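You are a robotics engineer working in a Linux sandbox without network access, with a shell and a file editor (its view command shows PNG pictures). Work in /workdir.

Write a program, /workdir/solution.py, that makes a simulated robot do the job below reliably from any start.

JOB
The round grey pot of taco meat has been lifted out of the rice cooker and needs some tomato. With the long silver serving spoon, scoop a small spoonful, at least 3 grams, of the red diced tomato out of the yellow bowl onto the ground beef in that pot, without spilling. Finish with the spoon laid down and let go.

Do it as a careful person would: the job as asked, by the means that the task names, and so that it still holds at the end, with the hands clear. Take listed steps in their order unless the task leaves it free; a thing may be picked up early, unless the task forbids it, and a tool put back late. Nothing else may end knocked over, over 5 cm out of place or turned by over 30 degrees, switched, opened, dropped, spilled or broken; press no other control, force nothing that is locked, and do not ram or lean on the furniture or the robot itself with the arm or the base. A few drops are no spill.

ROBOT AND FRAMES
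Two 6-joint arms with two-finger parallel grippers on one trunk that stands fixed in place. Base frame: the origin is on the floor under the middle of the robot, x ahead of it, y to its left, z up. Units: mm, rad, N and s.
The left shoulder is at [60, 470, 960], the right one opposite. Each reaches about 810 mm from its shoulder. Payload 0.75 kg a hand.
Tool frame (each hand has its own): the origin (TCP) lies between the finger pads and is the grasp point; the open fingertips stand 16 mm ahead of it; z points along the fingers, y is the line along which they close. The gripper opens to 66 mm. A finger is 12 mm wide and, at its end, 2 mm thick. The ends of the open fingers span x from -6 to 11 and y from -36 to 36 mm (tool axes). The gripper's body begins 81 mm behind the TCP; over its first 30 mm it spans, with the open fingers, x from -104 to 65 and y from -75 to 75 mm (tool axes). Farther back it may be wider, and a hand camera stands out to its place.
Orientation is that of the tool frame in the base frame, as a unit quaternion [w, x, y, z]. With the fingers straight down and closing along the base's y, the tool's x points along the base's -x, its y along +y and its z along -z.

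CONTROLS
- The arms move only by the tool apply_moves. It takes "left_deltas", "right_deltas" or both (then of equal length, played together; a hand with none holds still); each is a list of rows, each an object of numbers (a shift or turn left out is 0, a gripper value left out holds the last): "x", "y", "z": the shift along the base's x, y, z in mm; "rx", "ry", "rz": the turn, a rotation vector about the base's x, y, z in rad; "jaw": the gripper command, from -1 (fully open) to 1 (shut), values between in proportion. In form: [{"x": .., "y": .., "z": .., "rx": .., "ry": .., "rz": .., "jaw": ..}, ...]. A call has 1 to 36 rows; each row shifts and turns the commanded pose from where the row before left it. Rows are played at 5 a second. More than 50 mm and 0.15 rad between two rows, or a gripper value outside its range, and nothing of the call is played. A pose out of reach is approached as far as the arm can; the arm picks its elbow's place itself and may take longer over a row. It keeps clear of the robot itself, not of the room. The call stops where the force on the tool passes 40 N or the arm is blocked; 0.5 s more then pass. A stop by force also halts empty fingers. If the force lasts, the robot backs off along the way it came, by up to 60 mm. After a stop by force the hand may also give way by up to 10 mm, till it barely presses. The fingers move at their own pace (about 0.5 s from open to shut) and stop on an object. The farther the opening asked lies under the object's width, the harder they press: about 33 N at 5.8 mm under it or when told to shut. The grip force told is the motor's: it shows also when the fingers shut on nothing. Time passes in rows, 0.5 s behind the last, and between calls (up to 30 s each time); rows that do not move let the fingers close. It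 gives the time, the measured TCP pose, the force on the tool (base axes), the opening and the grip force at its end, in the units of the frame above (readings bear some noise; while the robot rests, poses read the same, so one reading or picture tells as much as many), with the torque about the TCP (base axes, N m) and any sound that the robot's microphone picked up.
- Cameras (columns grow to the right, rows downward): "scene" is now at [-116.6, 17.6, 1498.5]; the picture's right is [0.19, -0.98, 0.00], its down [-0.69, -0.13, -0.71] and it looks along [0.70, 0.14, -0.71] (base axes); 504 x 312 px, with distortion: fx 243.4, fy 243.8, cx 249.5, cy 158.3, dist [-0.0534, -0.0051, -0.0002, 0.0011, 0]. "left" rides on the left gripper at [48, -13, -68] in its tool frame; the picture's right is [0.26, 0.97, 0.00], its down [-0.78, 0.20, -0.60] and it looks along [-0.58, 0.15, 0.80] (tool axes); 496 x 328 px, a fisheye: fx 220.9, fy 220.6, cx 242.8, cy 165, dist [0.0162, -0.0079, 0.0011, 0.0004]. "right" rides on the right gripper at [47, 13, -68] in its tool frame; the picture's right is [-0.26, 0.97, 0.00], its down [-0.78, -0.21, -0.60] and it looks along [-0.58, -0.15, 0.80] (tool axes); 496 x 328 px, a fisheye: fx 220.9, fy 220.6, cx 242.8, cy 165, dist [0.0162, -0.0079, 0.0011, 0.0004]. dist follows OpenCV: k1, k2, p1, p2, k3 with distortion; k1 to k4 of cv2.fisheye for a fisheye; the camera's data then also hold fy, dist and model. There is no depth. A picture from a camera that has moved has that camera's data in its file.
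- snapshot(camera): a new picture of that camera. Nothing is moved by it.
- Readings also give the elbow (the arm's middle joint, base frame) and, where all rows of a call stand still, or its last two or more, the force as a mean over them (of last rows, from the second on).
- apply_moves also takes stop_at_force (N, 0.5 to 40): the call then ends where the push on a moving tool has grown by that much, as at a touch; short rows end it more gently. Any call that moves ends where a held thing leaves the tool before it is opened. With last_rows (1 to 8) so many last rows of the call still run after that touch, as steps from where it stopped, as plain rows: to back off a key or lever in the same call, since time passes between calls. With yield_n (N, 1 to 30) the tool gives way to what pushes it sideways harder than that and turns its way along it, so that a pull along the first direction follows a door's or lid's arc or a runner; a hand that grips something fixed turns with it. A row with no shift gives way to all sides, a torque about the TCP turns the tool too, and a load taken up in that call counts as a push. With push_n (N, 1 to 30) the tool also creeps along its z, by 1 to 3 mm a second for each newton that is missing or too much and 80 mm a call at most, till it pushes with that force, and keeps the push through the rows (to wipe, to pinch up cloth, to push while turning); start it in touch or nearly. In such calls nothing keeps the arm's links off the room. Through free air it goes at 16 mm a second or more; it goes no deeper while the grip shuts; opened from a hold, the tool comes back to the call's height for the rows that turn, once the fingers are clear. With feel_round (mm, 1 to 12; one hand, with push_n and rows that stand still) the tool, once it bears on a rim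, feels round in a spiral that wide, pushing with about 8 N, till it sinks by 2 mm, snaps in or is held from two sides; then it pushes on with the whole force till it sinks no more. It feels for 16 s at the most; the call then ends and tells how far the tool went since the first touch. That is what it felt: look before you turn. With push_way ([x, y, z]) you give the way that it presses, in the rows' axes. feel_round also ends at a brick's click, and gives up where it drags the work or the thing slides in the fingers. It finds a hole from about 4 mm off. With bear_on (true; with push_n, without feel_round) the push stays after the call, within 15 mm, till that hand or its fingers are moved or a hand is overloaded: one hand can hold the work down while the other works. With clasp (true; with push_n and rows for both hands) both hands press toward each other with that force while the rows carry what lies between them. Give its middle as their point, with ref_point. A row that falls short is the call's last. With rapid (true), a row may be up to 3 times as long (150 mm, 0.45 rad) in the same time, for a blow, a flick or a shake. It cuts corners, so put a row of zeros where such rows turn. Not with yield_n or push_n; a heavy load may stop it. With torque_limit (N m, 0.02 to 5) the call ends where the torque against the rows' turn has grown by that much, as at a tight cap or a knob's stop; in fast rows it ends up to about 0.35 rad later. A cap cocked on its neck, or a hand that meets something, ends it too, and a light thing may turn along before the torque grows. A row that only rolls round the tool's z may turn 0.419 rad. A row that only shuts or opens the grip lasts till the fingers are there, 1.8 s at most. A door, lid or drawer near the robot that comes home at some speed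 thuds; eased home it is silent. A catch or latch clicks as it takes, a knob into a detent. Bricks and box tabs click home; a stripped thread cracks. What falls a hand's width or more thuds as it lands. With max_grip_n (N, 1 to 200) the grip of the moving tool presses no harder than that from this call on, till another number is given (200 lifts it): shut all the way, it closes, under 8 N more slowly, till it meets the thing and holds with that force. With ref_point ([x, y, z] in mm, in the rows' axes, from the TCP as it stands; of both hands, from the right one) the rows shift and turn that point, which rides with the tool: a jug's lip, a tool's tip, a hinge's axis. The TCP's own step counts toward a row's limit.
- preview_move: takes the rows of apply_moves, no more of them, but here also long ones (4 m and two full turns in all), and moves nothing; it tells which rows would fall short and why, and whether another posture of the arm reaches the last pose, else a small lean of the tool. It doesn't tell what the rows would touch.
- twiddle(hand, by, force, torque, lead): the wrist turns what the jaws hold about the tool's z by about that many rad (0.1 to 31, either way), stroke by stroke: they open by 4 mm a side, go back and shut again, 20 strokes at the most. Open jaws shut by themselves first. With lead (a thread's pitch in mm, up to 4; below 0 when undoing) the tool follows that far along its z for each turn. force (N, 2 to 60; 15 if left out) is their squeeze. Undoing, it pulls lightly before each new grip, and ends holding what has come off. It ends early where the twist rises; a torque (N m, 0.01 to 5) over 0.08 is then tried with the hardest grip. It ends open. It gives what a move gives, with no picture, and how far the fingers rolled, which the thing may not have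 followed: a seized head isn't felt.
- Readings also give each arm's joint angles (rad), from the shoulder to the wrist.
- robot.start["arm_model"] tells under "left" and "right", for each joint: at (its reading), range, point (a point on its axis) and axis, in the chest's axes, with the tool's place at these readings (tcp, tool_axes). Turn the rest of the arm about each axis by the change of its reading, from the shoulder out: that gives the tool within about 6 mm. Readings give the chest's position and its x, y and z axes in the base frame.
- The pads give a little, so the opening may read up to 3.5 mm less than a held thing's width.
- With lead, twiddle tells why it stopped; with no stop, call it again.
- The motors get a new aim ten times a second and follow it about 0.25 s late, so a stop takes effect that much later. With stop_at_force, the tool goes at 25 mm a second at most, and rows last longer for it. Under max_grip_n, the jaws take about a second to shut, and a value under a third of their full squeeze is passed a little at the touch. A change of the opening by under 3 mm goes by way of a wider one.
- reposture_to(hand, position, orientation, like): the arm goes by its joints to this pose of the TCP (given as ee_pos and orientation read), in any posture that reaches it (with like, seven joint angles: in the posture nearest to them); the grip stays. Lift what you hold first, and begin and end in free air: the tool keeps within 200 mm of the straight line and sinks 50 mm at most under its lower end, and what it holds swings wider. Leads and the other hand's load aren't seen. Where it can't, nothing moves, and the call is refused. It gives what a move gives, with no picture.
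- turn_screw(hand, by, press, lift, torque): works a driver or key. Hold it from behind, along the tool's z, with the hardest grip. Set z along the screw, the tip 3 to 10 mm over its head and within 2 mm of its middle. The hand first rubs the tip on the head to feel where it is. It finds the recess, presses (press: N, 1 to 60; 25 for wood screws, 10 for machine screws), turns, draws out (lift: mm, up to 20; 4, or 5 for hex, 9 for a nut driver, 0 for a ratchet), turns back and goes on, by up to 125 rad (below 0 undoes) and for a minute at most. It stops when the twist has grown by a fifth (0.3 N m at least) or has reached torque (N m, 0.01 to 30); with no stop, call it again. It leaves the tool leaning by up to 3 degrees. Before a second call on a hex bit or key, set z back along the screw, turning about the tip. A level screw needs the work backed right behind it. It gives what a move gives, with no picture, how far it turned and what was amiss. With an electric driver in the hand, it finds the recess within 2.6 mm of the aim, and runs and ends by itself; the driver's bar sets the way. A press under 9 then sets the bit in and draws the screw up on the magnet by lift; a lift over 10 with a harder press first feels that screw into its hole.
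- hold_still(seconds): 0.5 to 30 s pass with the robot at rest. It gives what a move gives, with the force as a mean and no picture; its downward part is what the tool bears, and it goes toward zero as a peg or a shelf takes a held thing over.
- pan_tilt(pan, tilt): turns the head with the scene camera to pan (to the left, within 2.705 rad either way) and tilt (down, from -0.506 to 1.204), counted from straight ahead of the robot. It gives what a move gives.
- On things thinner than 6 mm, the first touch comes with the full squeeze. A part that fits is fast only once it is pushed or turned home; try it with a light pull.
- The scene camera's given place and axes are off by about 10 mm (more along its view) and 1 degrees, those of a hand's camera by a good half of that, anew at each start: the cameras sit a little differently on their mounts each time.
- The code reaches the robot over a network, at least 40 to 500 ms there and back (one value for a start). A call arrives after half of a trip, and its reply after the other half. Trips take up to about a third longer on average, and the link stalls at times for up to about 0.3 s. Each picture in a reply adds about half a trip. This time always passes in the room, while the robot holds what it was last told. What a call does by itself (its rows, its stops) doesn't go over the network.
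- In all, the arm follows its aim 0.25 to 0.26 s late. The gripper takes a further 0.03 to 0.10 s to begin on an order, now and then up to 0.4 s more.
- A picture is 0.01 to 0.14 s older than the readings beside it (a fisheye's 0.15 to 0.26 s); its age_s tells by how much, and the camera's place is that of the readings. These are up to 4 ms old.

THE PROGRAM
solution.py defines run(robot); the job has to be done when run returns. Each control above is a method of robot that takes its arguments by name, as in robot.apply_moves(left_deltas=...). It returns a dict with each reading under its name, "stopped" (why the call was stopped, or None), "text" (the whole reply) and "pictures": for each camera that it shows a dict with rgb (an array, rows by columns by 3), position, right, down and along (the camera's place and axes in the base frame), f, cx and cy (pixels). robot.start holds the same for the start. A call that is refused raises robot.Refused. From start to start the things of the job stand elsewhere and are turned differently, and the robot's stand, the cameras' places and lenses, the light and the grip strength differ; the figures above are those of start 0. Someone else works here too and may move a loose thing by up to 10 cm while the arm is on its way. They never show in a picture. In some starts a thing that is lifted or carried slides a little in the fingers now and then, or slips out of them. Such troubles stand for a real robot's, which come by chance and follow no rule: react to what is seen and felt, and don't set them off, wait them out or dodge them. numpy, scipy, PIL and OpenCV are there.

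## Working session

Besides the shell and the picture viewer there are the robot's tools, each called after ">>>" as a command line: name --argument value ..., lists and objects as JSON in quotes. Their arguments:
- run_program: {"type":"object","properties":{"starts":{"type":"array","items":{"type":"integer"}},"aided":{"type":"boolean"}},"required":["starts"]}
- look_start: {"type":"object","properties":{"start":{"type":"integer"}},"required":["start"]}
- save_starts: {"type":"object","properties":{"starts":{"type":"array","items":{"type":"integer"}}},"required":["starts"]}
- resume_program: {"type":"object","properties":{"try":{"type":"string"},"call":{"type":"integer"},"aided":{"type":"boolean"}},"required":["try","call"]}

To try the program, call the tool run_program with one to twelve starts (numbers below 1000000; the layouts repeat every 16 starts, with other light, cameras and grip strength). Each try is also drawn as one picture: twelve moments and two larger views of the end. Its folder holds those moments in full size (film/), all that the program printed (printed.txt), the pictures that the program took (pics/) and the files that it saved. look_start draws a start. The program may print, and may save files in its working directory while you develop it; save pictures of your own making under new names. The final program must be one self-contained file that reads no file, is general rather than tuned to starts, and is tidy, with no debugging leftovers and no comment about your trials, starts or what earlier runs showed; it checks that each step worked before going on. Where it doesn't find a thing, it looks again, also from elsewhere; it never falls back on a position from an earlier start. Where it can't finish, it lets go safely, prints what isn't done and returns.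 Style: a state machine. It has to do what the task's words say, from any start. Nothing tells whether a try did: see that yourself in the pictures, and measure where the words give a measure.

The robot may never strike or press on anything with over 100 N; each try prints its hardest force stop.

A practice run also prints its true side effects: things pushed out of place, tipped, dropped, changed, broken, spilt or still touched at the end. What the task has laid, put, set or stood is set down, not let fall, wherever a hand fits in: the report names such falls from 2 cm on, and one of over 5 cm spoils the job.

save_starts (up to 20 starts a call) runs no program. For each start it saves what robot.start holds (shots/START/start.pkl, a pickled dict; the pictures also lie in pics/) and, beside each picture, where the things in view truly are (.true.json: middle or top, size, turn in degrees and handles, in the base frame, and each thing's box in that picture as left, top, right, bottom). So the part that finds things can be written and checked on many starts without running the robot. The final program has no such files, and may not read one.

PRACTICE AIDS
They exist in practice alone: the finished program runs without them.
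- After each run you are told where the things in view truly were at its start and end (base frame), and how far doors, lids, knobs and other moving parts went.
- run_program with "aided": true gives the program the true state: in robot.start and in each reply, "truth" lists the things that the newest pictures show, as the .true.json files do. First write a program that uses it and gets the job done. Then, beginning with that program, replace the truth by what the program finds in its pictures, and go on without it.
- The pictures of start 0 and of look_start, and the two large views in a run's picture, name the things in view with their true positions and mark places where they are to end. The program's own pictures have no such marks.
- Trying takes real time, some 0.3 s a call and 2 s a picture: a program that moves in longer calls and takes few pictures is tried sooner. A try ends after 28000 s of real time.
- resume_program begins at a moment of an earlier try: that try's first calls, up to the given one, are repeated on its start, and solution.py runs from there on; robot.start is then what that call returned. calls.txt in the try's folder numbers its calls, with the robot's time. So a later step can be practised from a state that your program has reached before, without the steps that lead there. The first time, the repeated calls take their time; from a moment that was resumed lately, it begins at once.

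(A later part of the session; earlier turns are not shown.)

```bash
cd /workdir && wc -l src/*.py my/*.py && cat src/a_head.py src/b_geom.py
```

```text
   26 src/a_head.py
  124 src/b_geom.py
  149 src/c_view.py
  117 src/d_find.py
   85 src/e_arm.py
   46 my/ba.py
   63 my/base.py
   12 my/dbg.py
   25 my/e1.py
   24 my/e2.py
    9 my/e3.py
   23 my/e4.py
   24 my/e5.py
   46 my/e6.py
   31 my/fitk.py
   20 my/fr.py
   12 my/geo.py
   15 my/off.py
   13 my/t1.py
   10 my/t2.py
   20 my/t3.py
    9 my/t4.py
    7 my/t5.py
   49 my/tools.py
  959 total
"""Spoon diced tomato from the yellow bowl onto the beef in the pot.

A state machine for the right arm.  It first calibrates the arm and the cameras on the pattern of the
counter, then takes the spoon, scoops, tips the spoonful into the pot and lays the spoon down again.
Lengths are in mm; angles are in degrees, except for joint angles and rotation vectors (rad).
"""
import cv2
import numpy as np
from scipy.interpolate import PchipInterpolator
from scipy.ndimage import map_coordinates
from scipy.optimize import least_squares
from scipy.spatial.transform import Rotation

COUNTER_Z = 900.0
BOWL_RADIUS, BOWL_HEIGHT = 57.0, 50.0
POT_RADIUS, POT_HEIGHT = 94.0, 123.0

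# The spoon as it lies: x runs from the end of the handle to the tip, z is up from the counter.
SPOON_LENGTH, NECK, HEAD_MIDDLE = 268.0, 187.0, 224.0
SPOON_X = [0, 3, 9, 20, 40, 60, 86, 136, 156, 171, 186, 190, 197, 208, 222, 236, 250, 260, 266, 268]
SPOON_Z = [-1, -1, -1, -.7, 1, 3.3, 7, 16, 19, 20.5, 19.3, 19, 19, 18.5, 18, 18, 17.5, 17, 17, 17]
SPOON_HALF_WIDTH = [2, 6, 8.5, 8.6, 8.5, 8, 7.2, 5.3, 4.6, 4.4, 5, 12, 20, 26.5, 28.5, 26.5, 20, 12.5, 6, 1]


class Trouble(Exception):
    """A step could not be done."""


# ---------------------------------------------------------------------------------------- geometry

def turn(rotation_vector):
    pose = np.eye(4)
    pose[:3, :3] = cv2.Rodrigues(np.asarray(rotation_vector, float))[0]
    return pose


def shift(x=0.0, y=0.0, z=0.0):
    pose = np.eye(4)
    pose[:3, 3] = x, y, z
    return pose


def attitude(heading=0.0, dip=0.0, roll=0.0):
    """A frame whose x axis has this heading, dips under the horizontal by dip and is rolled about itself."""
    heading, dip, roll = np.radians([heading, dip, roll])
    return turn([0, 0, heading]) @ turn([0, dip, 0]) @ turn([roll, 0, 0])


def hand_attitude(heading, dip):
    """The tool's axes with the fingers pointing that way, closing level, and the camera on the underside."""
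    return attitude(heading, dip + 90)


def nudge(six):
    """A small motion given as a shift and a rotation vector in degrees."""
    return shift(*six[:3]) @ turn(np.radians(six[3:]))


def carry(pose, points):
    return np.asarray(points, float) @ pose[:3, :3].T + pose[:3, 3]


def difference(goal, start):
    """The shift and the rotation vector, in base axes, that lead from one pose to another."""
    return goal[:3, 3] - start[:3, 3], Rotation.from_matrix(goal[:3, :3] @ start[:3, :3].T).as_rotvec()


def between(start, goal, step, turn_step):
    """Evenly spaced poses after start, up to and with goal."""
    way, spin = difference(goal, start)
    count = int(max(np.linalg.norm(way) / step, np.degrees(np.linalg.norm(spin)) / turn_step)) + 1
    origin = start[:3, 3]
    return [shift(*(origin + way * t)) @ turn(spin * t) @ shift(*-origin) @ start
            for t in np.arange(1, count + 1) / count]


def heading_of(vector):
    return np.degrees(np.arctan2(vector[1], vector[0]))


def circle(centre, radius, z, count=72):
    angles = np.arange(count) * 2 * np.pi / count
    return np.c_[centre[0] + radius * np.cos(angles), centre[1] + radius * np.sin(angles), np.full(count, z)]


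def ramp(value, low, high):
    return np.clip((value - low) / (high - low), 0, 1)


def climb(score, start, steps, halvings=5):
    """Pattern search for a local maximum; gives its place and its score."""
    best, top = np.array(start, float), score(np.array(start, float))
    moves = np.vstack([np.diag(steps), -np.diag(steps)]).astype(float)
    for _ in range(halvings):
        for _ in range(12):
            scores = [score(best + move) for move in moves]
            if max(scores) <= top:
                break
            best, top = best + moves[np.argmax(scores)], max(scores)
        moves /= 2
    return best, top


class Kinematics:
    """One arm as the robot's model describes it; q holds the angles of its six moving joints."""
    LEVER = 200.0

    def __init__(self, start, side):
        model = start["arm_model"][side]
        limits = np.array(model["range"])
        self.moving = np.flatnonzero(limits[:, 1] > limits[:, 0])
        self.low, self.high = (limits[self.moving] + [0.07, -0.07]).T
        self.low[2] = 0.4  # keeps the elbow bent
        self.rest = np.array(model["at"])[self.moving]
        self.points = np.array(model["point"])[self.moving] + start["chest position"]
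        axes = np.array(model["axis"])[self.moving]
        self.axes = axes / np.linalg.norm(axes, axis=1, keepdims=True)
        tool_axes = Rotation.from_matrix(np.array(model["tool_axes"]).T).as_rotvec()
        self.tool = shift(*np.add(model["tcp"], start["chest position"])) @ turn(tool_axes)
        self.shoulder = self.points[1]

    def links(self, q):
        pose, poses = np.eye(4), []
        for point, axis, angle in zip(self.points, self.axes, q - self.rest):
            joint = turn(axis * angle)
            joint[:3, 3] = point - joint[:3, :3] @ point
            pose = pose @ joint
            poses.append(pose)
        return np.array(poses)

    def pose(self, q):
        return self.links(q)[-1] @ self.tool

    def solve(self, goal, q, limited=True):
        """The joint angles near q that give this pose, or None."""
        for _ in range(40):
            links = self.links(q)
            pose = links[-1] @ self.tool
            way, spin = difference(goal, pose)
            error = np.r_[way, self.LEVER * spin]
            if np.linalg.norm(error) < 0.05:
                return q
            axes = np.einsum("nij,nj->ni", links[:, :3, :3], self.axes)
            points = np.einsum("nij,nj->ni", links[:, :3, :3], self.points) + links[:, :3, 3]
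            jacobian = np.hstack([np.cross(axes, pose[:3, 3] - points), self.LEVER * axes]).T
            step = jacobian.T @ np.linalg.solve(jacobian @ jacobian.T + 4 * np.eye(6), error)
            q = q + step * min(1.0, 0.3 / np.abs(step).max())
            if limited:
                q = np.clip(q, self.low, self.high)
        return None if limited else q
```

```bash
cd /workdir && cat src/c_view.py src/d_find.py
```

```text
# ---------------------------------------------------------------------------------------- pictures

class Grid:
    """A level raster in the base frame; its rows run along y and its columns along x."""

    def __init__(self, centre, reach, cell):
        self.cell = cell
        line = np.arange(-reach, reach + cell / 2, cell)
        self.x, self.y = np.meshgrid(centre[0] + line, centre[1] + line)

    def at(self, z):
        return np.dstack([self.x, self.y, np.full_like(self.x, z, float)])

    def place(self, column, row):
        return np.array([self.x[0, 0] + column * self.cell, self.y[0, 0] + row * self.cell])


class View:
    """A picture with its lens, the camera's pose and maps of the colours that matter here."""

    def __init__(self, picture, q=None):
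        self.q = q
        self.rgb = np.asarray(picture["rgb"], np.float32)
        axes = Rotation.from_matrix(np.array([picture["right"], picture["down"], picture["along"]]).T)
        self.given_pose = self.pose = shift(*picture["position"]) @ turn(axes.as_rotvec())
        self.focal = np.array([picture["f"], picture.get("fy", picture["f"])])
        self.centre = np.array([picture["cx"], picture["cy"]])
        self.dist = np.array(picture.get("dist", np.zeros(5)), float)
        self.fisheye = picture.get("model") == "fisheye"

        logs = np.log(cv2.GaussianBlur(self.rgb, (0, 0), 0.6) + 12)
        self.light = logs.mean(axis=2)
        redness, yellowness = logs[..., 0] - logs[..., 1], logs[..., 1] - logs[..., 2]
        green = (cv2.blur(redness, (5, 5)) < -0.05) & (cv2.blur(yellowness - redness, (5, 5)) > 0.12)
        self.counter = (green & (self.light > np.log(50))).astype(np.float32)
        counter_tone = np.median(redness[self.counter > 0]) if self.counter.any() else -0.2
        self.not_counter = ramp(redness - counter_tone, 0.04, 0.17)
        self.tomato = ramp(redness, 0.65, 0.9) * ramp(redness - yellowness, 0.35, 0.6)
        self.yellow = ramp(yellowness, 0.3, 0.55) * ramp(redness, 0.5, 0.35) * ramp(redness, -0.12, -0.02)
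        self.brown = ramp(redness, 0.08, 0.25) * ramp(redness - yellowness, 0.5, 0.25)

    def project(self, points):
        x, y, z = np.moveaxis(carry(np.linalg.inv(self.pose), points), -1, 0)
        k = self.dist
        if self.fisheye:
            radius = np.hypot(x, y) + 1e-9
            angle = np.arctan2(radius, z)
            gain = angle * np.polyval([*k[3::-1], 1], angle ** 2) / radius
            u, v, seen = x * gain, y * gain, angle < 1.05
        else:
            x, y = x / np.maximum(z, 1), y / np.maximum(z, 1)
            square = x * x + y * y
            gain = np.polyval([k[4], k[1], k[0], 1], square)
            u = x * gain + 2 * k[2] * x * y + k[3] * (square + 2 * x * x)
            v = y * gain + 2 * k[3] * x * y + k[2] * (square + 2 * y * y)
            seen = square < 2.5
        return np.where(seen[..., None], np.stack([u, v], -1) * self.focal + self.centre, -9.0)

    def sample(self, layer, points):
        """The values of one of the maps where these points appear; zero outside the picture."""
        pixels = self.project(points)
        return map_coordinates(layer, [pixels[..., 1], pixels[..., 0]], order=1)


class Calibration:
    """The errors of the joint readings and of the cameras' mounts.

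    They are chosen so that the pattern of the counter coincides in all pictures.
    """
    # Six joints, the hand camera's mount, the scene camera's mount, the arm's height over the counter.
    SPREAD = np.r_[1.5, .4, .4, 3, 1.5, 2, 6, 6, 8, .6, .6, .6, 12, 12, 20, 1.2, 1.2, 1.2, 10]

    def __init__(self, kinematics, tool_pose, hand_view):
        self.kinematics = kinematics
        self.errors = np.zeros(len(self.SPREAD))
        self.mount = np.linalg.inv(tool_pose) @ hand_view.given_pose

    def tool_pose(self, q):
        return shift(z=self.errors[18]) @ self.kinematics.pose(q + np.radians(self.errors[:6]))

    def joints_for(self, tool_pose, near):
        """The joint readings at which the tool truly has this pose, or None."""
        offsets = np.radians(self.errors[:6])
        q = self.kinematics.solve(shift(z=-self.errors[18]) @ tool_pose, near + offsets)
        return None if q is None else q - offsets

    def camera_pose(self, view):
        if view.q is None:
            return view.given_pose @ nudge(self.errors[12:18])
        return self.tool_pose(view.q) @ self.mount @ nudge(self.errors[6:12])

    def fit(self, views, centre):
        """Fits the errors to these views of the counter round centre; tells whether they then agree."""
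        for cell, search, tolerance in ((3.0, 18, 3.0), (2.0, 6, 1.0), (1.5, 3, 0.5)):
            pairs, rays = self._match(views, Grid(centre, 390, cell), search)
            if len(pairs) < 60:
                return False

            def residuals(errors):
                self.errors = errors
                gaps = self._gaps(views, pairs, rays) / tolerance
                square = (gaps ** 2).sum(axis=1, keepdims=True) + 1e-12
                return np.r_[(gaps * np.sqrt(np.log1p(square) / square)).ravel(), errors / self.SPREAD]

            self.errors = least_squares(residuals, self.errors, x_scale=self.SPREAD, max_nfev=40, ftol=1e-5).x
            for view in views:
                view.pose = self.camera_pose(view)
        agreeing = pairs[np.linalg.norm(self._gaps(views, pairs, rays), axis=1) < 1.5]
        tied_in = np.bincount(agreeing.ravel(), minlength=len(views)) > 12
        return len(agreeing) > 0.6 * len(pairs) and tied_in.sum() >= max(5, 0.7 * len(views))

    def _gaps(self, views, pairs, rays):
        poses = np.array([self.camera_pose(view) for view in views])[pairs]
        ways, eyes = np.einsum("npij,npj->npi", poses[..., :3, :3], rays), poses[..., :3, 3]
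        spots = eyes[..., :2] + ways[..., :2] * (COUNTER_Z - eyes[..., 2:]) / ways[..., 2:]
        return spots[:, 0] - spots[:, 1]

    @staticmethod
    def _match(views, grid, search):
        """Patches of the counter found in two views: the views' numbers and the ray in each camera's axes."""
        half = int(27 / grid.cell)
        plane, patterns, usable = grid.at(COUNTER_Z), [], []
        for view in views:
            light = view.sample(view.light, plane)
            patterns.append(cv2.GaussianBlur(light, (0, 0), 0.8) - cv2.GaussianBlur(light, (0, 0), 9 / grid.cell))
            eye = view.pose[:3, 3]
            steep = np.hypot(grid.x - eye[0], grid.y - eye[1]) < 2.2 * (eye[2] - COUNTER_Z)
            usable.append(steep & (cv2.blur(view.sample(view.counter, plane), (2 * half + 3,) * 2) > 0.97))
        pairs, rays = [], []
        wide = half + search
        for row in range(wide, len(plane) - wide, half):
            for column in range(wide, len(plane) - wide, half):
                seen = [i for i in range(len(views)) if usable[i][row, column]]
                for a, b in zip(seen, np.roll(seen, 1) if len(seen) > 2 else seen[1:]):
                    patch = patterns[a][row - half:row + half + 1, column - half:column + half + 1]
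                    area = patterns[b][row - wide:row + wide + 1, column - wide:column + wide + 1]
                    fit = cv2.matchTemplate(area, patch, cv2.TM_CCOEFF_NORMED)
                    _, peak, _, (u, v) = cv2.minMaxLoc(fit)
                    if peak < 0.55 or not (0 < u < 2 * search and 0 < v < 2 * search):
                        continue
                    du, dv = ((after - before) / (4 * peak - 2 * before - 2 * after + 1e-9)
                              for before, after in (fit[v, [u - 1, u + 1]], fit[[v - 1, v + 1], u]))
                    spots = grid.place(column, row), grid.place(column + u + du - search, row + v + dv - search)
                    pairs.append((a, b))
                    rays.append([carry(np.linalg.inv(views[i].pose), [*spot, COUNTER_Z])
                                 for i, spot in zip((a, b), spots)])
        return np.array(pairs), np.array(rays)


# ---------------------------------------------------------------------------------------- finding things

WORK_AREA = Grid((480, -120), 420, 4.0)


def ring_mean(layer, inner, outer):
    """For each cell of the work area, the mean of a map over a ring round it."""
    line = np.arange(-(outer // WORK_AREA.cell), outer // WORK_AREA.cell + 1) * WORK_AREA.cell
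    radius = np.hypot(*np.meshgrid(line, line))
    kernel = ((radius >= inner) & (radius <= outer)).astype(np.float32)
    return cv2.filter2D(layer, -1, kernel / kernel.sum(), borderType=cv2.BORDER_CONSTANT)


def best_cell(score):
    _, top, _, cell = cv2.minMaxLoc(score)
    return WORK_AREA.place(*cell), top


def spot_bowl(view):
    """Roughly where the yellow bowl with something red in it stands, or None."""
    plane = WORK_AREA.at(COUNTER_Z + BOWL_HEIGHT)
    yellow, red = view.sample(view.yellow, plane), view.sample(view.tomato, plane)
    both = np.minimum(ring_mean(yellow, 30, BOWL_RADIUS), 3 * ring_mean(red, 0, BOWL_RADIUS))
    shape = ring_mean(yellow + red, 0, BOWL_RADIUS) - ring_mean(yellow + red, BOWL_RADIUS + 4, BOWL_RADIUS + 24)
    place, score = best_cell(shape * ramp(both, 0.05, 0.25))
    return place if score > 0.3 else None


def fit_bowl(views, place):
    """The centre of the bowl's rim near place, and how clearly the rim shows."""
    def score(centre):
        inside, outside = (circle(centre, BOWL_RADIUS + gap, COUNTER_Z + BOWL_HEIGHT) for gap in (-2.5, 2.5))
        return np.mean([view.sample(layer, inside) - view.sample(layer, outside)
                        for view, layer in zip(views, layers)])

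    layers = [np.clip(view.rgb[..., :2].min(axis=2) - view.rgb[..., 2], 0, None) / 100 for view in views]
    return climb(score, place, [4, 4])


def spot_pot(view):
    """Roughly where the round pot with the crumbly brown filling stands, or None."""
    plane = WORK_AREA.at(COUNTER_Z + POT_HEIGHT)
    brown = view.sample(view.brown, plane)
    rough = view.sample(np.abs(view.light - cv2.blur(view.light, (5, 5))), plane) * brown
    shape = ring_mean(brown, 0, POT_RADIUS - 6) - ring_mean(brown, POT_RADIUS + 2, POT_RADIUS + 25)
    place, score = best_cell(shape * ramp(ring_mean(rough, 0, 65), 0.015, 0.04))
    return place if score > 0.4 else None


def fit_pot(views, place):
    """The centre of the pot's rim near place, and how clearly the rim shows: a bright line round brown."""
    def score(centre):
        inside, rim, outside = (circle(centre, POT_RADIUS + gap, COUNTER_Z + POT_HEIGHT - 1) for gap in (-11, -4, 3))
        total = 0.0
        for view in views:
            light = [view.sample(view.light, line) for line in (inside, rim, outside)]
            total += np.mean(np.clip(light[1] - np.maximum(light[0], light[2]), -0.1, 0.4))
            total += np.mean(view.sample(view.brown, inside) - view.sample(view.brown, outside)) / 2
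        return total / len(views)

    return climb(score, place, [5, 5], 4)


def spoon_outline(gap=0.0, first=0.0, last=SPOON_LENGTH):
    """Points round the spoon's edge, in its own frame, set outward by gap."""
    knots = np.c_[SPOON_X, SPOON_HALF_WIDTH, SPOON_Z]
    run = np.r_[0, np.cumsum(np.linalg.norm(np.diff(knots[:, :2], axis=0), axis=1))]
    curve, along = PchipInterpolator(run, knots), np.arange(0, run[-1], 3.0)
    side, tangent = curve(along), curve(along, 1)
    keep = (side[:, 0] >= first) & (side[:, 0] <= last)
    side = (side + gap * np.c_[-tangent[:, 1], tangent[:, 0], 0 * along])[keep]
    return np.vstack([side, side[::-1] * [1, -1, 1]])


def lying(x, y, heading):
    """The pose of the spoon on the counter with its neck at x, y."""
    return shift(x, y, COUNTER_Z) @ attitude(heading) @ shift(-NECK)


def spot_spoon(view):
    """Roughly how the silver spoon lies on the counter, as arguments of lying(), or None."""
    plane = WORK_AREA.at(COUNTER_Z + 12)
    foreign = view.sample(view.not_counter, plane)
    counter_light = np.median(view.light[view.counter > 0]) if view.counter.any() else 4.5
    silver = view.sample(view.not_counter * ramp(view.light - counter_light, -0.6, -0.3), plane)
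    u, v = np.meshgrid(*[np.arange(-200, 201, WORK_AREA.cell)] * 2)

    def mean_over(layer, part):
        return cv2.filter2D(layer, -1, (part / part.sum()).astype(np.float32), borderType=cv2.BORDER_CONSTANT)

    found, top = None, 0.35
    for heading in range(-180, 180, 3):
        cos, sin = np.cos(np.radians(heading)), np.sin(np.radians(heading))
        along, across = u * cos + v * sin + NECK, v * cos - u * sin
        beyond = np.abs(across) - np.interp(along, SPOON_X, SPOON_HALF_WIDTH)
        handle, head = (along > 45) & (along < NECK - 5), (along > NECK + 5) & (along < SPOON_LENGTH - 10)
        flanks = [mean_over(foreign, handle & (beyond > 5) & (beyond < 17) & (across * side > 0)) for side in (-1, 1)]
        handle_fit = mean_over(silver, handle & (beyond < 0)) - np.maximum(*flanks)
        head_fit = mean_over(foreign, head & (beyond < 0)) - mean_over(foreign, head & (beyond > 6) & (beyond < 16))
        place, score = best_cell(np.sqrt(np.clip(handle_fit, 0, 1) * np.clip(head_fit, 0, 1)))
        if score > top:
            found, top = np.r_[place, heading], score
    return found


def fit_spoon(views, guess):
    """How the spoon lies near guess, and how clearly its edge stands out from the counter."""
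    inside, outside = spoon_outline(-2.0), spoon_outline(2.0)

    def score(place):
        pose = lying(*place)
        return np.mean([view.sample(view.not_counter, carry(pose, inside))
                        - view.sample(view.not_counter, carry(pose, outside)) for view in views])

    return climb(score, guess, [4, 4, 2])
```

```bash
cd /workdir && cat src/e_arm.py my/dbg.py my/e6.py my/off.py my/tools.py
```

```text
# ---------------------------------------------------------------------------------------- moving

class Arm:
    """Moves one hand along true poses, leading each joint by the play that its friction causes."""
    PLAY = np.array([0.003, 0.019, 0.007, 0.005, 0.005, 0.003])
    WRIST_BEND = 0.22
    FULL_OPENING = 66.0

    def __init__(self, robot, side):
        self.robot, self.side = robot, side
        self.kinematics = Kinematics(robot.start, side)
        self.read(robot.start)
        self.model = Calibration(self.kinematics, self.kinematics.pose(self.q), View(robot.start["pictures"][side]))
        self.goal_q, self.sense = self.q, np.zeros(6)

    def read(self, reply):
        w, x, y, z = reply[self.side + "_orientation"]
        pose = shift(*reply[self.side + "_ee_pos"]) @ turn(Rotation.from_quat([x, y, z, w]).as_rotvec())
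        angles = np.array(reply[self.side + "_joint angles"])[self.kinematics.moving]
        self.q = self.kinematics.solve(pose, angles, limited=False)
        self.opening = reply[self.side + "_opening"]

    @property
    def pose(self):
        return self.model.tool_pose(self.q)

    def plan(self, waypoints, step=35, turn_step=7, start=None):
        """Joint angles along the waypoints, or None if the way leaves the reach or straightens the wrist."""
        q = self.q if start is None else start
        pose, path = self.model.tool_pose(q), []
        least_bend = min(self.WRIST_BEND, q[4] - 0.03)
        for waypoint in waypoints:
            for pose in between(pose, waypoint, step, turn_step):
                q = self.model.joints_for(pose, q)
                if q is None or q[4] < least_bend:
                    return None
                path.append(q)
        return path

    def follow(self, waypoints, step=35, turn_step=7, touching=False):
        """Goes along the waypoints.  While touching something, the arm is left to lag instead of pushed on."""
        last = self.goal_q if touching else self.q
        path = self.plan(waypoints, step, turn_step, last)
        if path is None:
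            raise Trouble(f"a move is out of the {self.side} arm's reach")
        aim, rows = self.kinematics.pose(last + self.PLAY * self.sense), []
        for q in path:
            turning = (np.abs(q - last) > 0.004) | ((q - last) * self.sense > 0)
            self.sense, last = np.where(turning, np.sign(q - last), self.sense), np.where(turning, q, last)
            for pose in between(aim, self.kinematics.pose(q + self.PLAY * self.sense), 48, 8):
                rows.append(dict(zip(("x", "y", "z", "rx", "ry", "rz"), np.ravel(difference(pose, aim)).tolist())))
                aim = pose
        self.goal_q = path[-1]
        for first in range(0, len(rows), 36):
            self._play(rows[first:first + 36])

    def settle(self, goal, point=(0, 0, 0), tolerance=1.5):
        """Corrects the pose until this point of the tool frame is where goal wants it; gives the rest."""
        for _ in range(6):
            if np.linalg.norm(carry(goal, point) - carry(self.pose, point)) < tolerance:
                break
            self.follow([goal], 5, 2)
        return np.linalg.norm(carry(goal, point) - carry(self.pose, point))

    def open_to(self, opening):
        self._play([{"jaw": 1 - 2 * opening / self.FULL_OPENING}, {}, {}])

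    def look(self):
        self.read(self.robot.hold_still(seconds=0.5))
        return self.view(self.side)

    def view(self, camera):
        picture = self.robot.snapshot(camera=camera)["pictures"][camera]
        view = View(picture, self.q if camera == self.side else None)
        view.pose = self.model.camera_pose(view)
        return view

    def _play(self, rows):
        reply = self.robot.apply_moves(**{self.side + "_deltas": rows})
        self.read(reply)
        if reply["stopped"] or "out of reach" in reply["text"]:
            self.goal_q, self.sense = self.q, np.zeros(6)
            raise Trouble(f"the {self.side} arm stopped: {reply['stopped'] or 'out of reach'}")


import pickle
np.set_printoptions(precision=1, suppress=True, linewidth=160)
class Spy:
    def __init__(s, robot): s._r=robot; s.start=robot.start; s.Refused=robot.Refused; s.log=[('start',{},robot.start)]
    def __getattr__(s, name):
        def call(**kw):
            r=getattr(s._r,name)(**kw); s.log.append((name,kw,r)); return r
        return call
    def note(s,**kw): s.log.append(('note',kw,{}))
    def save(s): pickle.dump(s.log,open('log.pkl','wb'))
SCOOP=[(5,75,25),(2,45,38),(0,26,46),(2,9,46),(15,7,39),(30,9,31),(38,14,26),(43,25,20),(46,38,12),(47,50,4),(47,62,-4),(40,80,-6)]
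def main(robot):
    R,L=Arm(robot,'right'),Arm(robot,'left')
    L.follow([shift(300,400,1150)@hand_attitude(0,90)]); R.follow([shift(300,-400,1150)@hand_attitude(0,90)])
    robot.pan_tilt(pan=-0.15,tilt=0.75); V=[R.look()]; sc=R.view('scene'); V.insert(0,sc)
    b,p,s=spot_bowl(sc),spot_pot(sc),spot_spoon(sc); mid=carry(lying(*s),[134,0,0])
    def back(p,h,d,z,a): return shift(p[0],p[1],z)@attitude(h)@shift(-d)@hand_attitude(0,a)
    az=lambda p: heading_of(p[:2]-R.kinematics.shoulder[:2])
    for w in [back(mid,75,90,1075,72),back(b,az(b)+20,100,1100,70),back(b,az(b)-10,110,1075,75),back(mid,-25,100,1075,70),back(mid,0,30,1070,100),back(mid,0,35,990,98)]:
        R.follow([w]); V.append(R.look())
    ok=R.model.fit(V,mid)
    b=fit_bowl(V[2:-1],spot_bowl(sc))[0]; p=fit_pot([sc],spot_pot(sc))[0]; s=fit_spoon(V[2:],spot_spoon(sc))[0]
    robot.note(errors=R.model.errors,b=b,p=p,s=s)
    grip=shift(118,0,17)@hand_attitude(0,40); g=lying(*s)@grip
    R.open_to(40); R.follow([shift(z=45)@g]); R.follow([shift(z=14)@g],10,3); R.settle(shift(z=14)@g,tolerance=2.5); R.follow([shift(z=6)@g],4); R.follow([g],3); e=R.settle(g)
    R.look(); g=R.pose; grip=np.linalg.inv(lying(*s))@g
    R.open_to(0); print(ok,'grasp err',round(e,1),grip[:3,3],R.opening); R.look()
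    grip=shift(grip[0,3],0,grip[2,3])@hand_attitude(0,np.degrees(np.arctan2(-grip[2,2],grip[0,2]))); robot.note(grip=grip)
    R.follow([shift(-12,0,10)@g,shift(-25,0,70)@g],8); R.look(); R.view('scene')
    G=shift(-268,0,-17)@grip
    h=az(b)+18
    def tip(r,z,d): return shift(*b,900)@attitude(h)@shift(r,0,z)@attitude(0,d)@G
    R.follow([shift(z=30)@R.pose,tip(-20,100,25),tip(*SCOOP[0])])
    L.follow([back(b,-38,215,1120,45)])
    def obs(): R.look(); L.view('left'); R.view('scene')
    obs()
    for i,w in enumerate(SCOOP):
        R.follow([tip(*w)],3,1.5,touching=3<=i<=8)
        if i==2: R.settle(tip(*w),np.linalg.inv(G)[:3,3],2)
        t=np.linalg.inv(shift(*b,900)@attitude(h))@R.pose@np.linalg.inv(G); robot.note(want=w,got=np.r_[t[:3,3],-np.degrees(np.arcsin(t[2,0]))])
        if i>1: L.look()
    obs()
    L.follow([back(p,-60,230,1190,50)])
    hp=az(p)+10
    def pour(z,d,r,y=0): return shift(*p,z)@attitude(hp)@shift(-5,y)@attitude(0,d,r)@shift(-224,0,-14)@grip
    R.follow([tip(30,165,-4),pour(1065,-2,0)],8,2); obs()
    R.follow([pour(1030,18,0,10),pour(1025,20,50,15),pour(1025,20,110,15)],6,4); obs()
    R.follow([pour(1080,10,60),pour(1080,10,0)])
    home=lying(s[0]-10,s[1]+15,s[2])@grip
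    R.follow([shift(-30,0,170)@lying(*s)@shift(268)@attitude(0,15)@shift(-268)@grip]); obs()
    R.follow([shift(-15,0,60)@home,shift(z=15)@home]); R.follow([shift(z=5)@home],4); R.follow([shift(z=-1)@home],3); R.open_to(40); R.follow([shift(z=100)@home],15)
    L.follow([back(p,-60,90,1130,60)]); L.look()
def run(robot):
    spy=Spy(robot)
    try: main(spy)
    finally: spy.save()
import sys,glob,pickle,time,json,os
sys.path.insert(0,'/workdir/my')
from tools import sheet
for f in sorted(glob.glob('/workdir/src/*.py')): exec(compile(open(f).read(),f,'exec'))
np.set_printoptions(precision=1,suppress=True,linewidth=200)
def rpose(st,h='right'):
    w,x,y,z=st[h+'_orientation']; return shift(*st[h+'_ee_pos'])@turn(Rotation.from_quat([x,y,z,w]).as_rotvec())
def load_old(d,s):
    S=pickle.load(open(f'/workdir/shots/{s}/start.pkl','rb')); L=pickle.load(open(f'/workdir/runs/{d}_start{s}/log.pkl','rb'))
    k=Kinematics(S,'right'); cal=Calibration(k,rpose(S),View(S['pictures']['right'])); V=[]
    for r in L:
        q=k.solve(rpose(r['state']),np.array(r['state']['right_joint angles'])[k.moving],False) if r['cam']=='right' else None
        v=View(r['pictures'][r['cam']],q); v.pose=cal.camera_pose(v); V.append(v)
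    T={t['name']:t for t in json.load(open(f'/workdir/shots/{s}/pics/000_scene.true.json'))['things']}
    return k,cal,V,T,L
import sys; sys.path.insert(0,'/workdir/my')
from base import *
def sheet(ims,cols=3,name='my/v.png',scale=1,labels=None):
    ims=[cv2.resize(np.ascontiguousarray(i),None,fx=scale,fy=scale,interpolation=cv2.INTER_CUBIC if scale>1 else cv2.INTER_AREA) for i in ims]
    ims=[np.dstack([i]*3) if i.ndim==2 else i for i in ims]
    H=max(i.shape[0] for i in ims); W=max(i.shape[1] for i in ims); rows=-(-len(ims)//cols)
    out=np.zeros((rows*H,cols*W,3),np.uint8)
    for k,i in enumerate(ims):
        cv2.putText(i,str(labels[k] if labels else k),(3,14),0,0.5,(255,255,0),1)
        out[k//cols*H:k//cols*H+i.shape[0],k%cols*W:k%cols*W+i.shape[1]]=i
    cv2.imwrite('/workdir/'+name,out[...,::-1])
class Cam:
    def __init__(s,pic):
        s.rgb=pic['rgb']; s.p=np.array(pic['position'],float)
        s.R=Rot.from_matrix(np.array([pic['right'],pic['down'],pic['along']]).T).as_matrix()
        s.f=np.array([pic['f'],pic.get('fy',pic['f'])]); s.c=np.array([pic['cx'],pic['cy']]); s.k=np.array(pic['dist'],float); s.fish=pic['model']=='fisheye'
    def proj_local(s,v):
        x,y,z=v[...,0],v[...,1],v[...,2]; k=s.k
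        if s.fish:
            r=np.hypot(x,y)+1e-9; t=np.arctan2(r,z); t2=t*t; g=t*(1+t2*(k[0]+t2*(k[1]+t2*(k[2]+t2*k[3]))))/r
            u=np.stack([x*g,y*g],-1)
        else:
            z=np.maximum(z,1e-3); x=x/z;y=y/z; r2=np.minimum(x*x+y*y,3.0); g=1+r2*(k[0]+r2*(k[1]+r2*k[4]))
            u=np.stack([x*g+2*k[2]*x*y+k[3]*(r2+2*x*x),y*g+k[2]*(r2+2*y*y)+2*k[3]*x*y],-1)
        return u*s.f+s.c
    def proj(s,P): return s.proj_local((np.asarray(P,float)-s.p)@s.R)
    def rays_local(s,uv):
        u=(np.asarray(uv,float)-s.c)/s.f; k=s.k
        if s.fish:
            d=np.linalg.norm(u,axis=-1)+1e-9; t=d.copy()
            for _ in range(8): t2=t*t; t=d/(1+t2*(k[0]+t2*(k[1]+t2*(k[2]+t2*k[3]))))
            return np.concatenate([u*(np.sin(t)/d)[...,None],np.cos(t)[...,None]],-1)
        v=cv2.undistortPoints(u.reshape(-1,1,2),np.eye(3),k).reshape(u.shape)
        v=np.concatenate([v,np.ones_like(v[...,:1])],-1); return v/np.linalg.norm(v,axis=-1,keepdims=True)
    def rays(s,uv): return s.rays_local(uv)@s.R.T
    def hit(s,uv,z):
        d=s.rays(uv); return s.p+d*((z-s.p[2])/d[...,2])[...,None]
    def sample(s,P,img=None):
        m=s.proj(P).astype(np.float32); return cv2.remap(s.rgb if img is None else img,m[...,0],m[...,1],cv2.INTER_CUBIC if img is None else cv2.INTER_LINEAR)
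    def top(s,x0,x1,y0,y1,z,res=1.0,img=None):
        X,Y=np.meshgrid(np.arange(x0,x1,res),np.arange(y1,y0,-res)); return s.sample(np.dstack([X,Y,X*0+z]),img)
def plot(series,w=500,h=200,lim=None,label=''):
    im=np.full((h,w,3),255,np.uint8); lo,hi=lim or (min(np.min(s) for s in series),max(np.max(s) for s in series))
    st=10**np.floor(np.log10((hi-lo)/2.5))
    for y in np.arange(np.ceil(lo/st)*st,hi,st):
        v=int(h-(y-lo)/(hi-lo)*h); cv2.line(im,(0,v),(w,v),(120,120,120) if abs(y)<1e-9 else (225,225,225))
    for s,c in zip(series,[(220,0,0),(0,0,220),(0,150,0),(200,0,200),(0,0,0)]):
        p=np.c_[np.linspace(0,w-1,len(s)),h-(np.array(s)-lo)/(hi-lo)*h].astype(np.int32); cv2.polylines(im,[p],False,c,1,cv2.LINE_AA)
    cv2.putText(im,f'{label} [{lo:.0f},{hi:.0f}]',(30,14),0,0.45,(0,0,0),1); cv2.rectangle(im,(0,0),(w-1,h-1),(0,0,0)); return im
```

>>> run_program --starts '[0,3]' --aided true

```text
start 0: the program crashed; ended at 31 s after 24 calls; force stops 0; side effects: none; picture: runs/008_start0/film.png
truly, at the start (base frame, mm): serving spoon middle [440.0, -143.0, 910.0], turned 0.0 degrees; tomato bowl middle [620.0, -180.0, 926.0], turned -90.0 degrees; inner pot middle [596.0, 17.0, 962.0], turned 12.0 degrees
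truly, at the end (base frame, mm): serving spoon middle [440.0, -143.0, 910.0], turned 0.0 degrees; tomato bowl middle [620.0, -180.0, 926.0], turned -90.0 degrees; inner pot middle [596.0, 17.0, 962.0], turned 12.0 degrees; linen drawer middle [546.0, -16.0, 742.0], slid to 0.0 (shut 0.0, open 340.0); packet drawer middle [546.0, -439.0, 742.0], slid to 0.0 (shut 0.0, open 340.0); cooking spoon middle [755.0, -365.0, 915.0], turned 68.0 degrees; lid release button middle [785.0, 30.0, 1028.0], slid to -0.0 (shut 0.0, open 4.0); small bowl middle [670.0, 445.0, 920.0], turned -90.0 degrees
truly, parts that move: packet drawer slides from 0 (shut) to 340 (open) mm: 0 at the start, 0 to 0 on the way, 0 at the end; linen drawer slides from 0 (shut) to 340 (open) mm: 0 at the start, 0 to 0 on the way, 0 at the end; lid release button slides from 0 (shut) to 4 (open) mm: -0 at the start, -0 to -0 on the way, -0 at the end; rice cooker lid turns from 0 (shut) to 91 (open) degrees: 91 at the start, 91 to 91 on the way, 91 at the end; cook button slides from 0 (shut) to 2 (open) mm: -0 at the start, -0 to -0 on the way, -0 at the end; warm button slides from 0 (shut) to 2 (open) mm: -0 at the start, -0 to -0 on the way, -0 at the end
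Traceback (most recent call last):
  File "solution.py", line 558, in run
    try: main(spy)
         ~~~~^^^^^
  File "solution.py", line 526, in main
    robot.note(errors=R.model.errors,b=b,p=p,s=s)
    ~~~~~~~~~~^^^^^^^^^^^^^^^^^^^^^^^^^^^^^^^^^^^
TypeError: Spy.note() got multiple values for argument 's'

start 3: the program crashed; ended at 32 s after 24 calls; force stops 0; side effects: none; picture: runs/008_start3/film.png
truly, at the start (base frame, mm): serving spoon middle [340.0, -143.0, 910.0], turned 0.0 degrees; tomato bowl middle [520.0, -180.0, 926.0], turned -90.0 degrees; inner pot middle [506.0, 5.0, 962.0], turned 175.0 degrees; cooking spoon middle [655.0, -365.0, 915.0], turned 68.0 degrees; lid release button middle [685.0, 30.0, 1028.0], slid to -0.0 (shut 0.0, open 4.0); black air fryer plug middle [540.0, -638.0, 1062.0], turned 180.0 degrees; linen drawer middle [446.0, -16.0, 742.0], slid to 0.0 (shut 0.0, open 340.0); packet drawer middle [446.0, -439.0, 742.0], slid to 0.0 (shut 0.0, open 340.0)
truly, at the end (base frame, mm): serving spoon middle [340.0, -143.0, 910.0], turned 0.0 degrees; tomato bowl middle [520.0, -180.0, 926.0], turned -90.0 degrees; inner pot middle [506.0, 5.0, 962.0], turned 175.0 degrees; linen drawer middle [446.0, -16.0, 742.0], slid to 0.0 (shut 0.0, open 340.0); small bowl middle [570.0, 445.0, 920.0], turned -90.0 degrees; taco shell middle [602.0, 573.0, 932.0], turned 4.0 degrees; packet drawer middle [446.0, -439.0, 742.0], slid to 0.0 (shut 0.0, open 340.0); cook button middle [710.0, -121.0, 963.0], slid to -0.0 (shut 0.0, open 2.0); lid release button middle [685.0, 30.0, 1028.0], slid to -0.0 (shut 0.0, open 4.0); utensil drawer middle [446.0, 406.0, 742.0], slid to 0.0 (shut 0.0, open 340.0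)
truly, parts that move: lid release button slides from 0 (shut) to 4 (open) mm: -0 at the start, -0 to -0 on the way, -0 at the end; linen drawer slides from 0 (shut) to 340 (open) mm: 0 at the start, 0 to 0 on the way, 0 at the end; packet drawer slides from 0 (shut) to 340 (open) mm: 0 at the start, 0 to 0 on the way, 0 at the end; utensil drawer slides from 0 (shut) to 340 (open) mm: 0 at the start, 0 to 0 on the way, 0 at the end; warm button slides from 0 (shut) to 2 (open) mm: -0 at the start, -0 to -0 on the way, -0 at the end; cook button slides from 0 (shut) to 2 (open) mm: -0 at the start, -0 to -0 on the way, -0 at the end
Traceback (most recent call last):
  File "solution.py", line 558, in run
    try: main(spy)
         ~~~~^^^^^
  File "solution.py", line 526, in main
    robot.note(errors=R.model.errors,b=b,p=p,s=s)
    ~~~~~~~~~~^^^^^^^^^^^^^^^^^^^^^^^^^^^^^^^^^^^
TypeError: Spy.note() got multiple values for argument 's'
```

```bash
cd /workdir && sed -i 's/def note(s,\*\*kw): s.log/def note(self,**kw): self.log/' my/dbg.py && cat src/*.py my/dbg.py my/e6.py > solution.py && ls my
```

```text
all_left_0.png
all_left_1.png
all_right_0.png
all_right_1.png
all_scene_0.png
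all_scene_1.png
ba.py
base.py
dbg.py
e1.py
e2.py
e3.py
e4.py
e5.py
e6.py
fitk.py
fr.py
geo.py
off.py
t1.py
t2.py
t3.py
t4.py
t5.py
tools.py
v.png
v2.png
```

>>> run_program --starts '[0,3]' --aided true

```text
start 0: the program crashed; ended at 145 s after 105 calls; force stops 0; side effects: none; picture: runs/009_start0/film.png
truly, at the start (base frame, mm): serving spoon middle [440.0, -143.0, 910.0], turned 0.0 degrees; tomato bowl middle [620.0, -180.0, 926.0], turned -90.0 degrees; inner pot middle [596.0, 17.0, 962.0], turned 12.0 degrees
truly, at the end (base frame, mm): serving spoon middle [429.0, -127.0, 909.0], turned 0.0 degrees; tomato bowl middle [620.0, -180.0, 926.0], turned -90.0 degrees; inner pot middle [596.0, 17.0, 962.0], turned 12.0 degrees; linen drawer middle [546.0, -16.0, 742.0], slid to 0.0 (shut 0.0, open 340.0); lid release button middle [785.0, 30.0, 1028.0], slid to -0.0 (shut 0.0, open 4.0); small bowl middle [670.0, 445.0, 920.0], turned -90.0 degrees; packet drawer middle [546.0, -439.0, 742.0], slid to 0.0 (shut 0.0, open 340.0); cooking spoon middle [755.0, -365.0, 915.0], turned 68.0 degrees; potato wedge bag middle [808.0, 221.0, 920.0]
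truly, parts that move: packet drawer slides from 0 (shut) to 340 (open) mm: 0 at the start, 0 to 0 on the way, 0 at the end; linen drawer slides from 0 (shut) to 340 (open) mm: 0 at the start, 0 to 0 on the way, 0 at the end; lid release button slides from 0 (shut) to 4 (open) mm: -0 at the start, -0 to -0 on the way, -0 at the end; rice cooker lid turns from 0 (shut) to 91 (open) degrees: 91 at the start, 91 to 91 on the way, 91 at the end; cook button slides from 0 (shut) to 2 (open) mm: -0 at the start, -0 to -0 on the way, -0 at the end; warm button slides from 0 (shut) to 2 (open) mm: -0 at the start, -0 to -0 on the way, -0 at the end
True grasp err 1.3 [118.5   0.9  17.9] 9.6
Traceback (most recent call last):
  File "solution.py", line 558, in run
    try: main(spy)
         ~~~~^^^^^
  File "solution.py", line 555, in main
    L.follow([back(p,-60,90,1130,60)]); L.look()
    ~~~~~~~~^^^^^^^^^^^^^^^^^^^^^^^^^^
  File "solution.py", line 463, in follow
    raise Trouble(f"a move is out of the {self.side} arm's reach")
<run_path>.Trouble: a move is out of the left arm's reach

start 3: the program ran to its end; ended at 156 s after 105 calls; force stops 0; side effects: none; picture: runs/009_start3/film.png
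truly, at the start (base frame, mm): serving spoon middle [340.0, -143.0, 910.0], turned 0.0 degrees; tomato bowl middle [520.0, -180.0, 926.0], turned -90.0 degrees; inner pot middle [506.0, 5.0, 962.0], turned 175.0 degrees; cooking spoon middle [655.0, -365.0, 915.0], turned 68.0 degrees; lid release button middle [685.0, 30.0, 1028.0], slid to -0.0 (shut 0.0, open 4.0); black air fryer plug middle [540.0, -638.0, 1062.0], turned 180.0 degrees; linen drawer middle [446.0, -16.0, 742.0], slid to 0.0 (shut 0.0, open 340.0); packet drawer middle [446.0, -439.0, 742.0], slid to 0.0 (shut 0.0, open 340.0)
truly, at the end (base frame, mm): serving spoon middle [320.0, -126.0, 909.0], turned 0.0 degrees; tomato bowl middle [520.0, -180.0, 926.0], turned -90.0 degrees; inner pot middle [506.0, 5.0, 962.0], turned 175.0 degrees; lid release button middle [685.0, 30.0, 1028.0], slid to -0.0 (shut 0.0, open 4.0); linen drawer middle [446.0, -16.0, 742.0], slid to 0.0 (shut 0.0, open 340.0); potato wedge bag middle [708.0, 221.0, 920.0]; rice cooker middle [780.0, -36.0, 982.0], turned -125.0 degrees; small bowl middle [570.0, 445.0, 920.0], turned -90.0 degrees; cooking spoon middle [655.0, -365.0, 915.0], turned 68.0 degrees; packet drawer middle [446.0, -439.0, 742.0], slid to 0.0 (shut 0.0, open 340.0); orange air fryer heat dial middle [874.0, 208.0, 1167.0], turned to 0.0 degrees (shut 0.0, open 240.0)
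truly, parts that move: lid release button slides from 0 (shut) to 4 (open) mm: -0 at the start, -0 to -0 on the way, -0 at the end; linen drawer slides from 0 (shut) to 340 (open) mm: 0 at the start, 0 to 0 on the way, 0 at the end; packet drawer slides from 0 (shut) to 340 (open) mm: 0 at the start, 0 to 0 on the way, 0 at the end; utensil drawer slides from 0 (shut) to 340 (open) mm: 0 at the start, 0 to 0 on the way, 0 at the end; warm button slides from 0 (shut) to 2 (open) mm: -0 at the start, -0 to -0 on the way, -0 at the end; cook button slides from 0 (shut) to 2 (open) mm: -0 at the start, -0 to -0 on the way, -0 at the end; rice cooker lid turns from 0 (shut) to 91 (open) degrees: 91 at the start, 91 to 91 on the way, 91 at the end; orange air fryer heat dial turns from 0 (shut) to 240 (open) degrees: 0 at the start, 0 to 0 on the way, 0 at the end
True grasp err 0.7 [118.    0.1  17. ] 9.9
```

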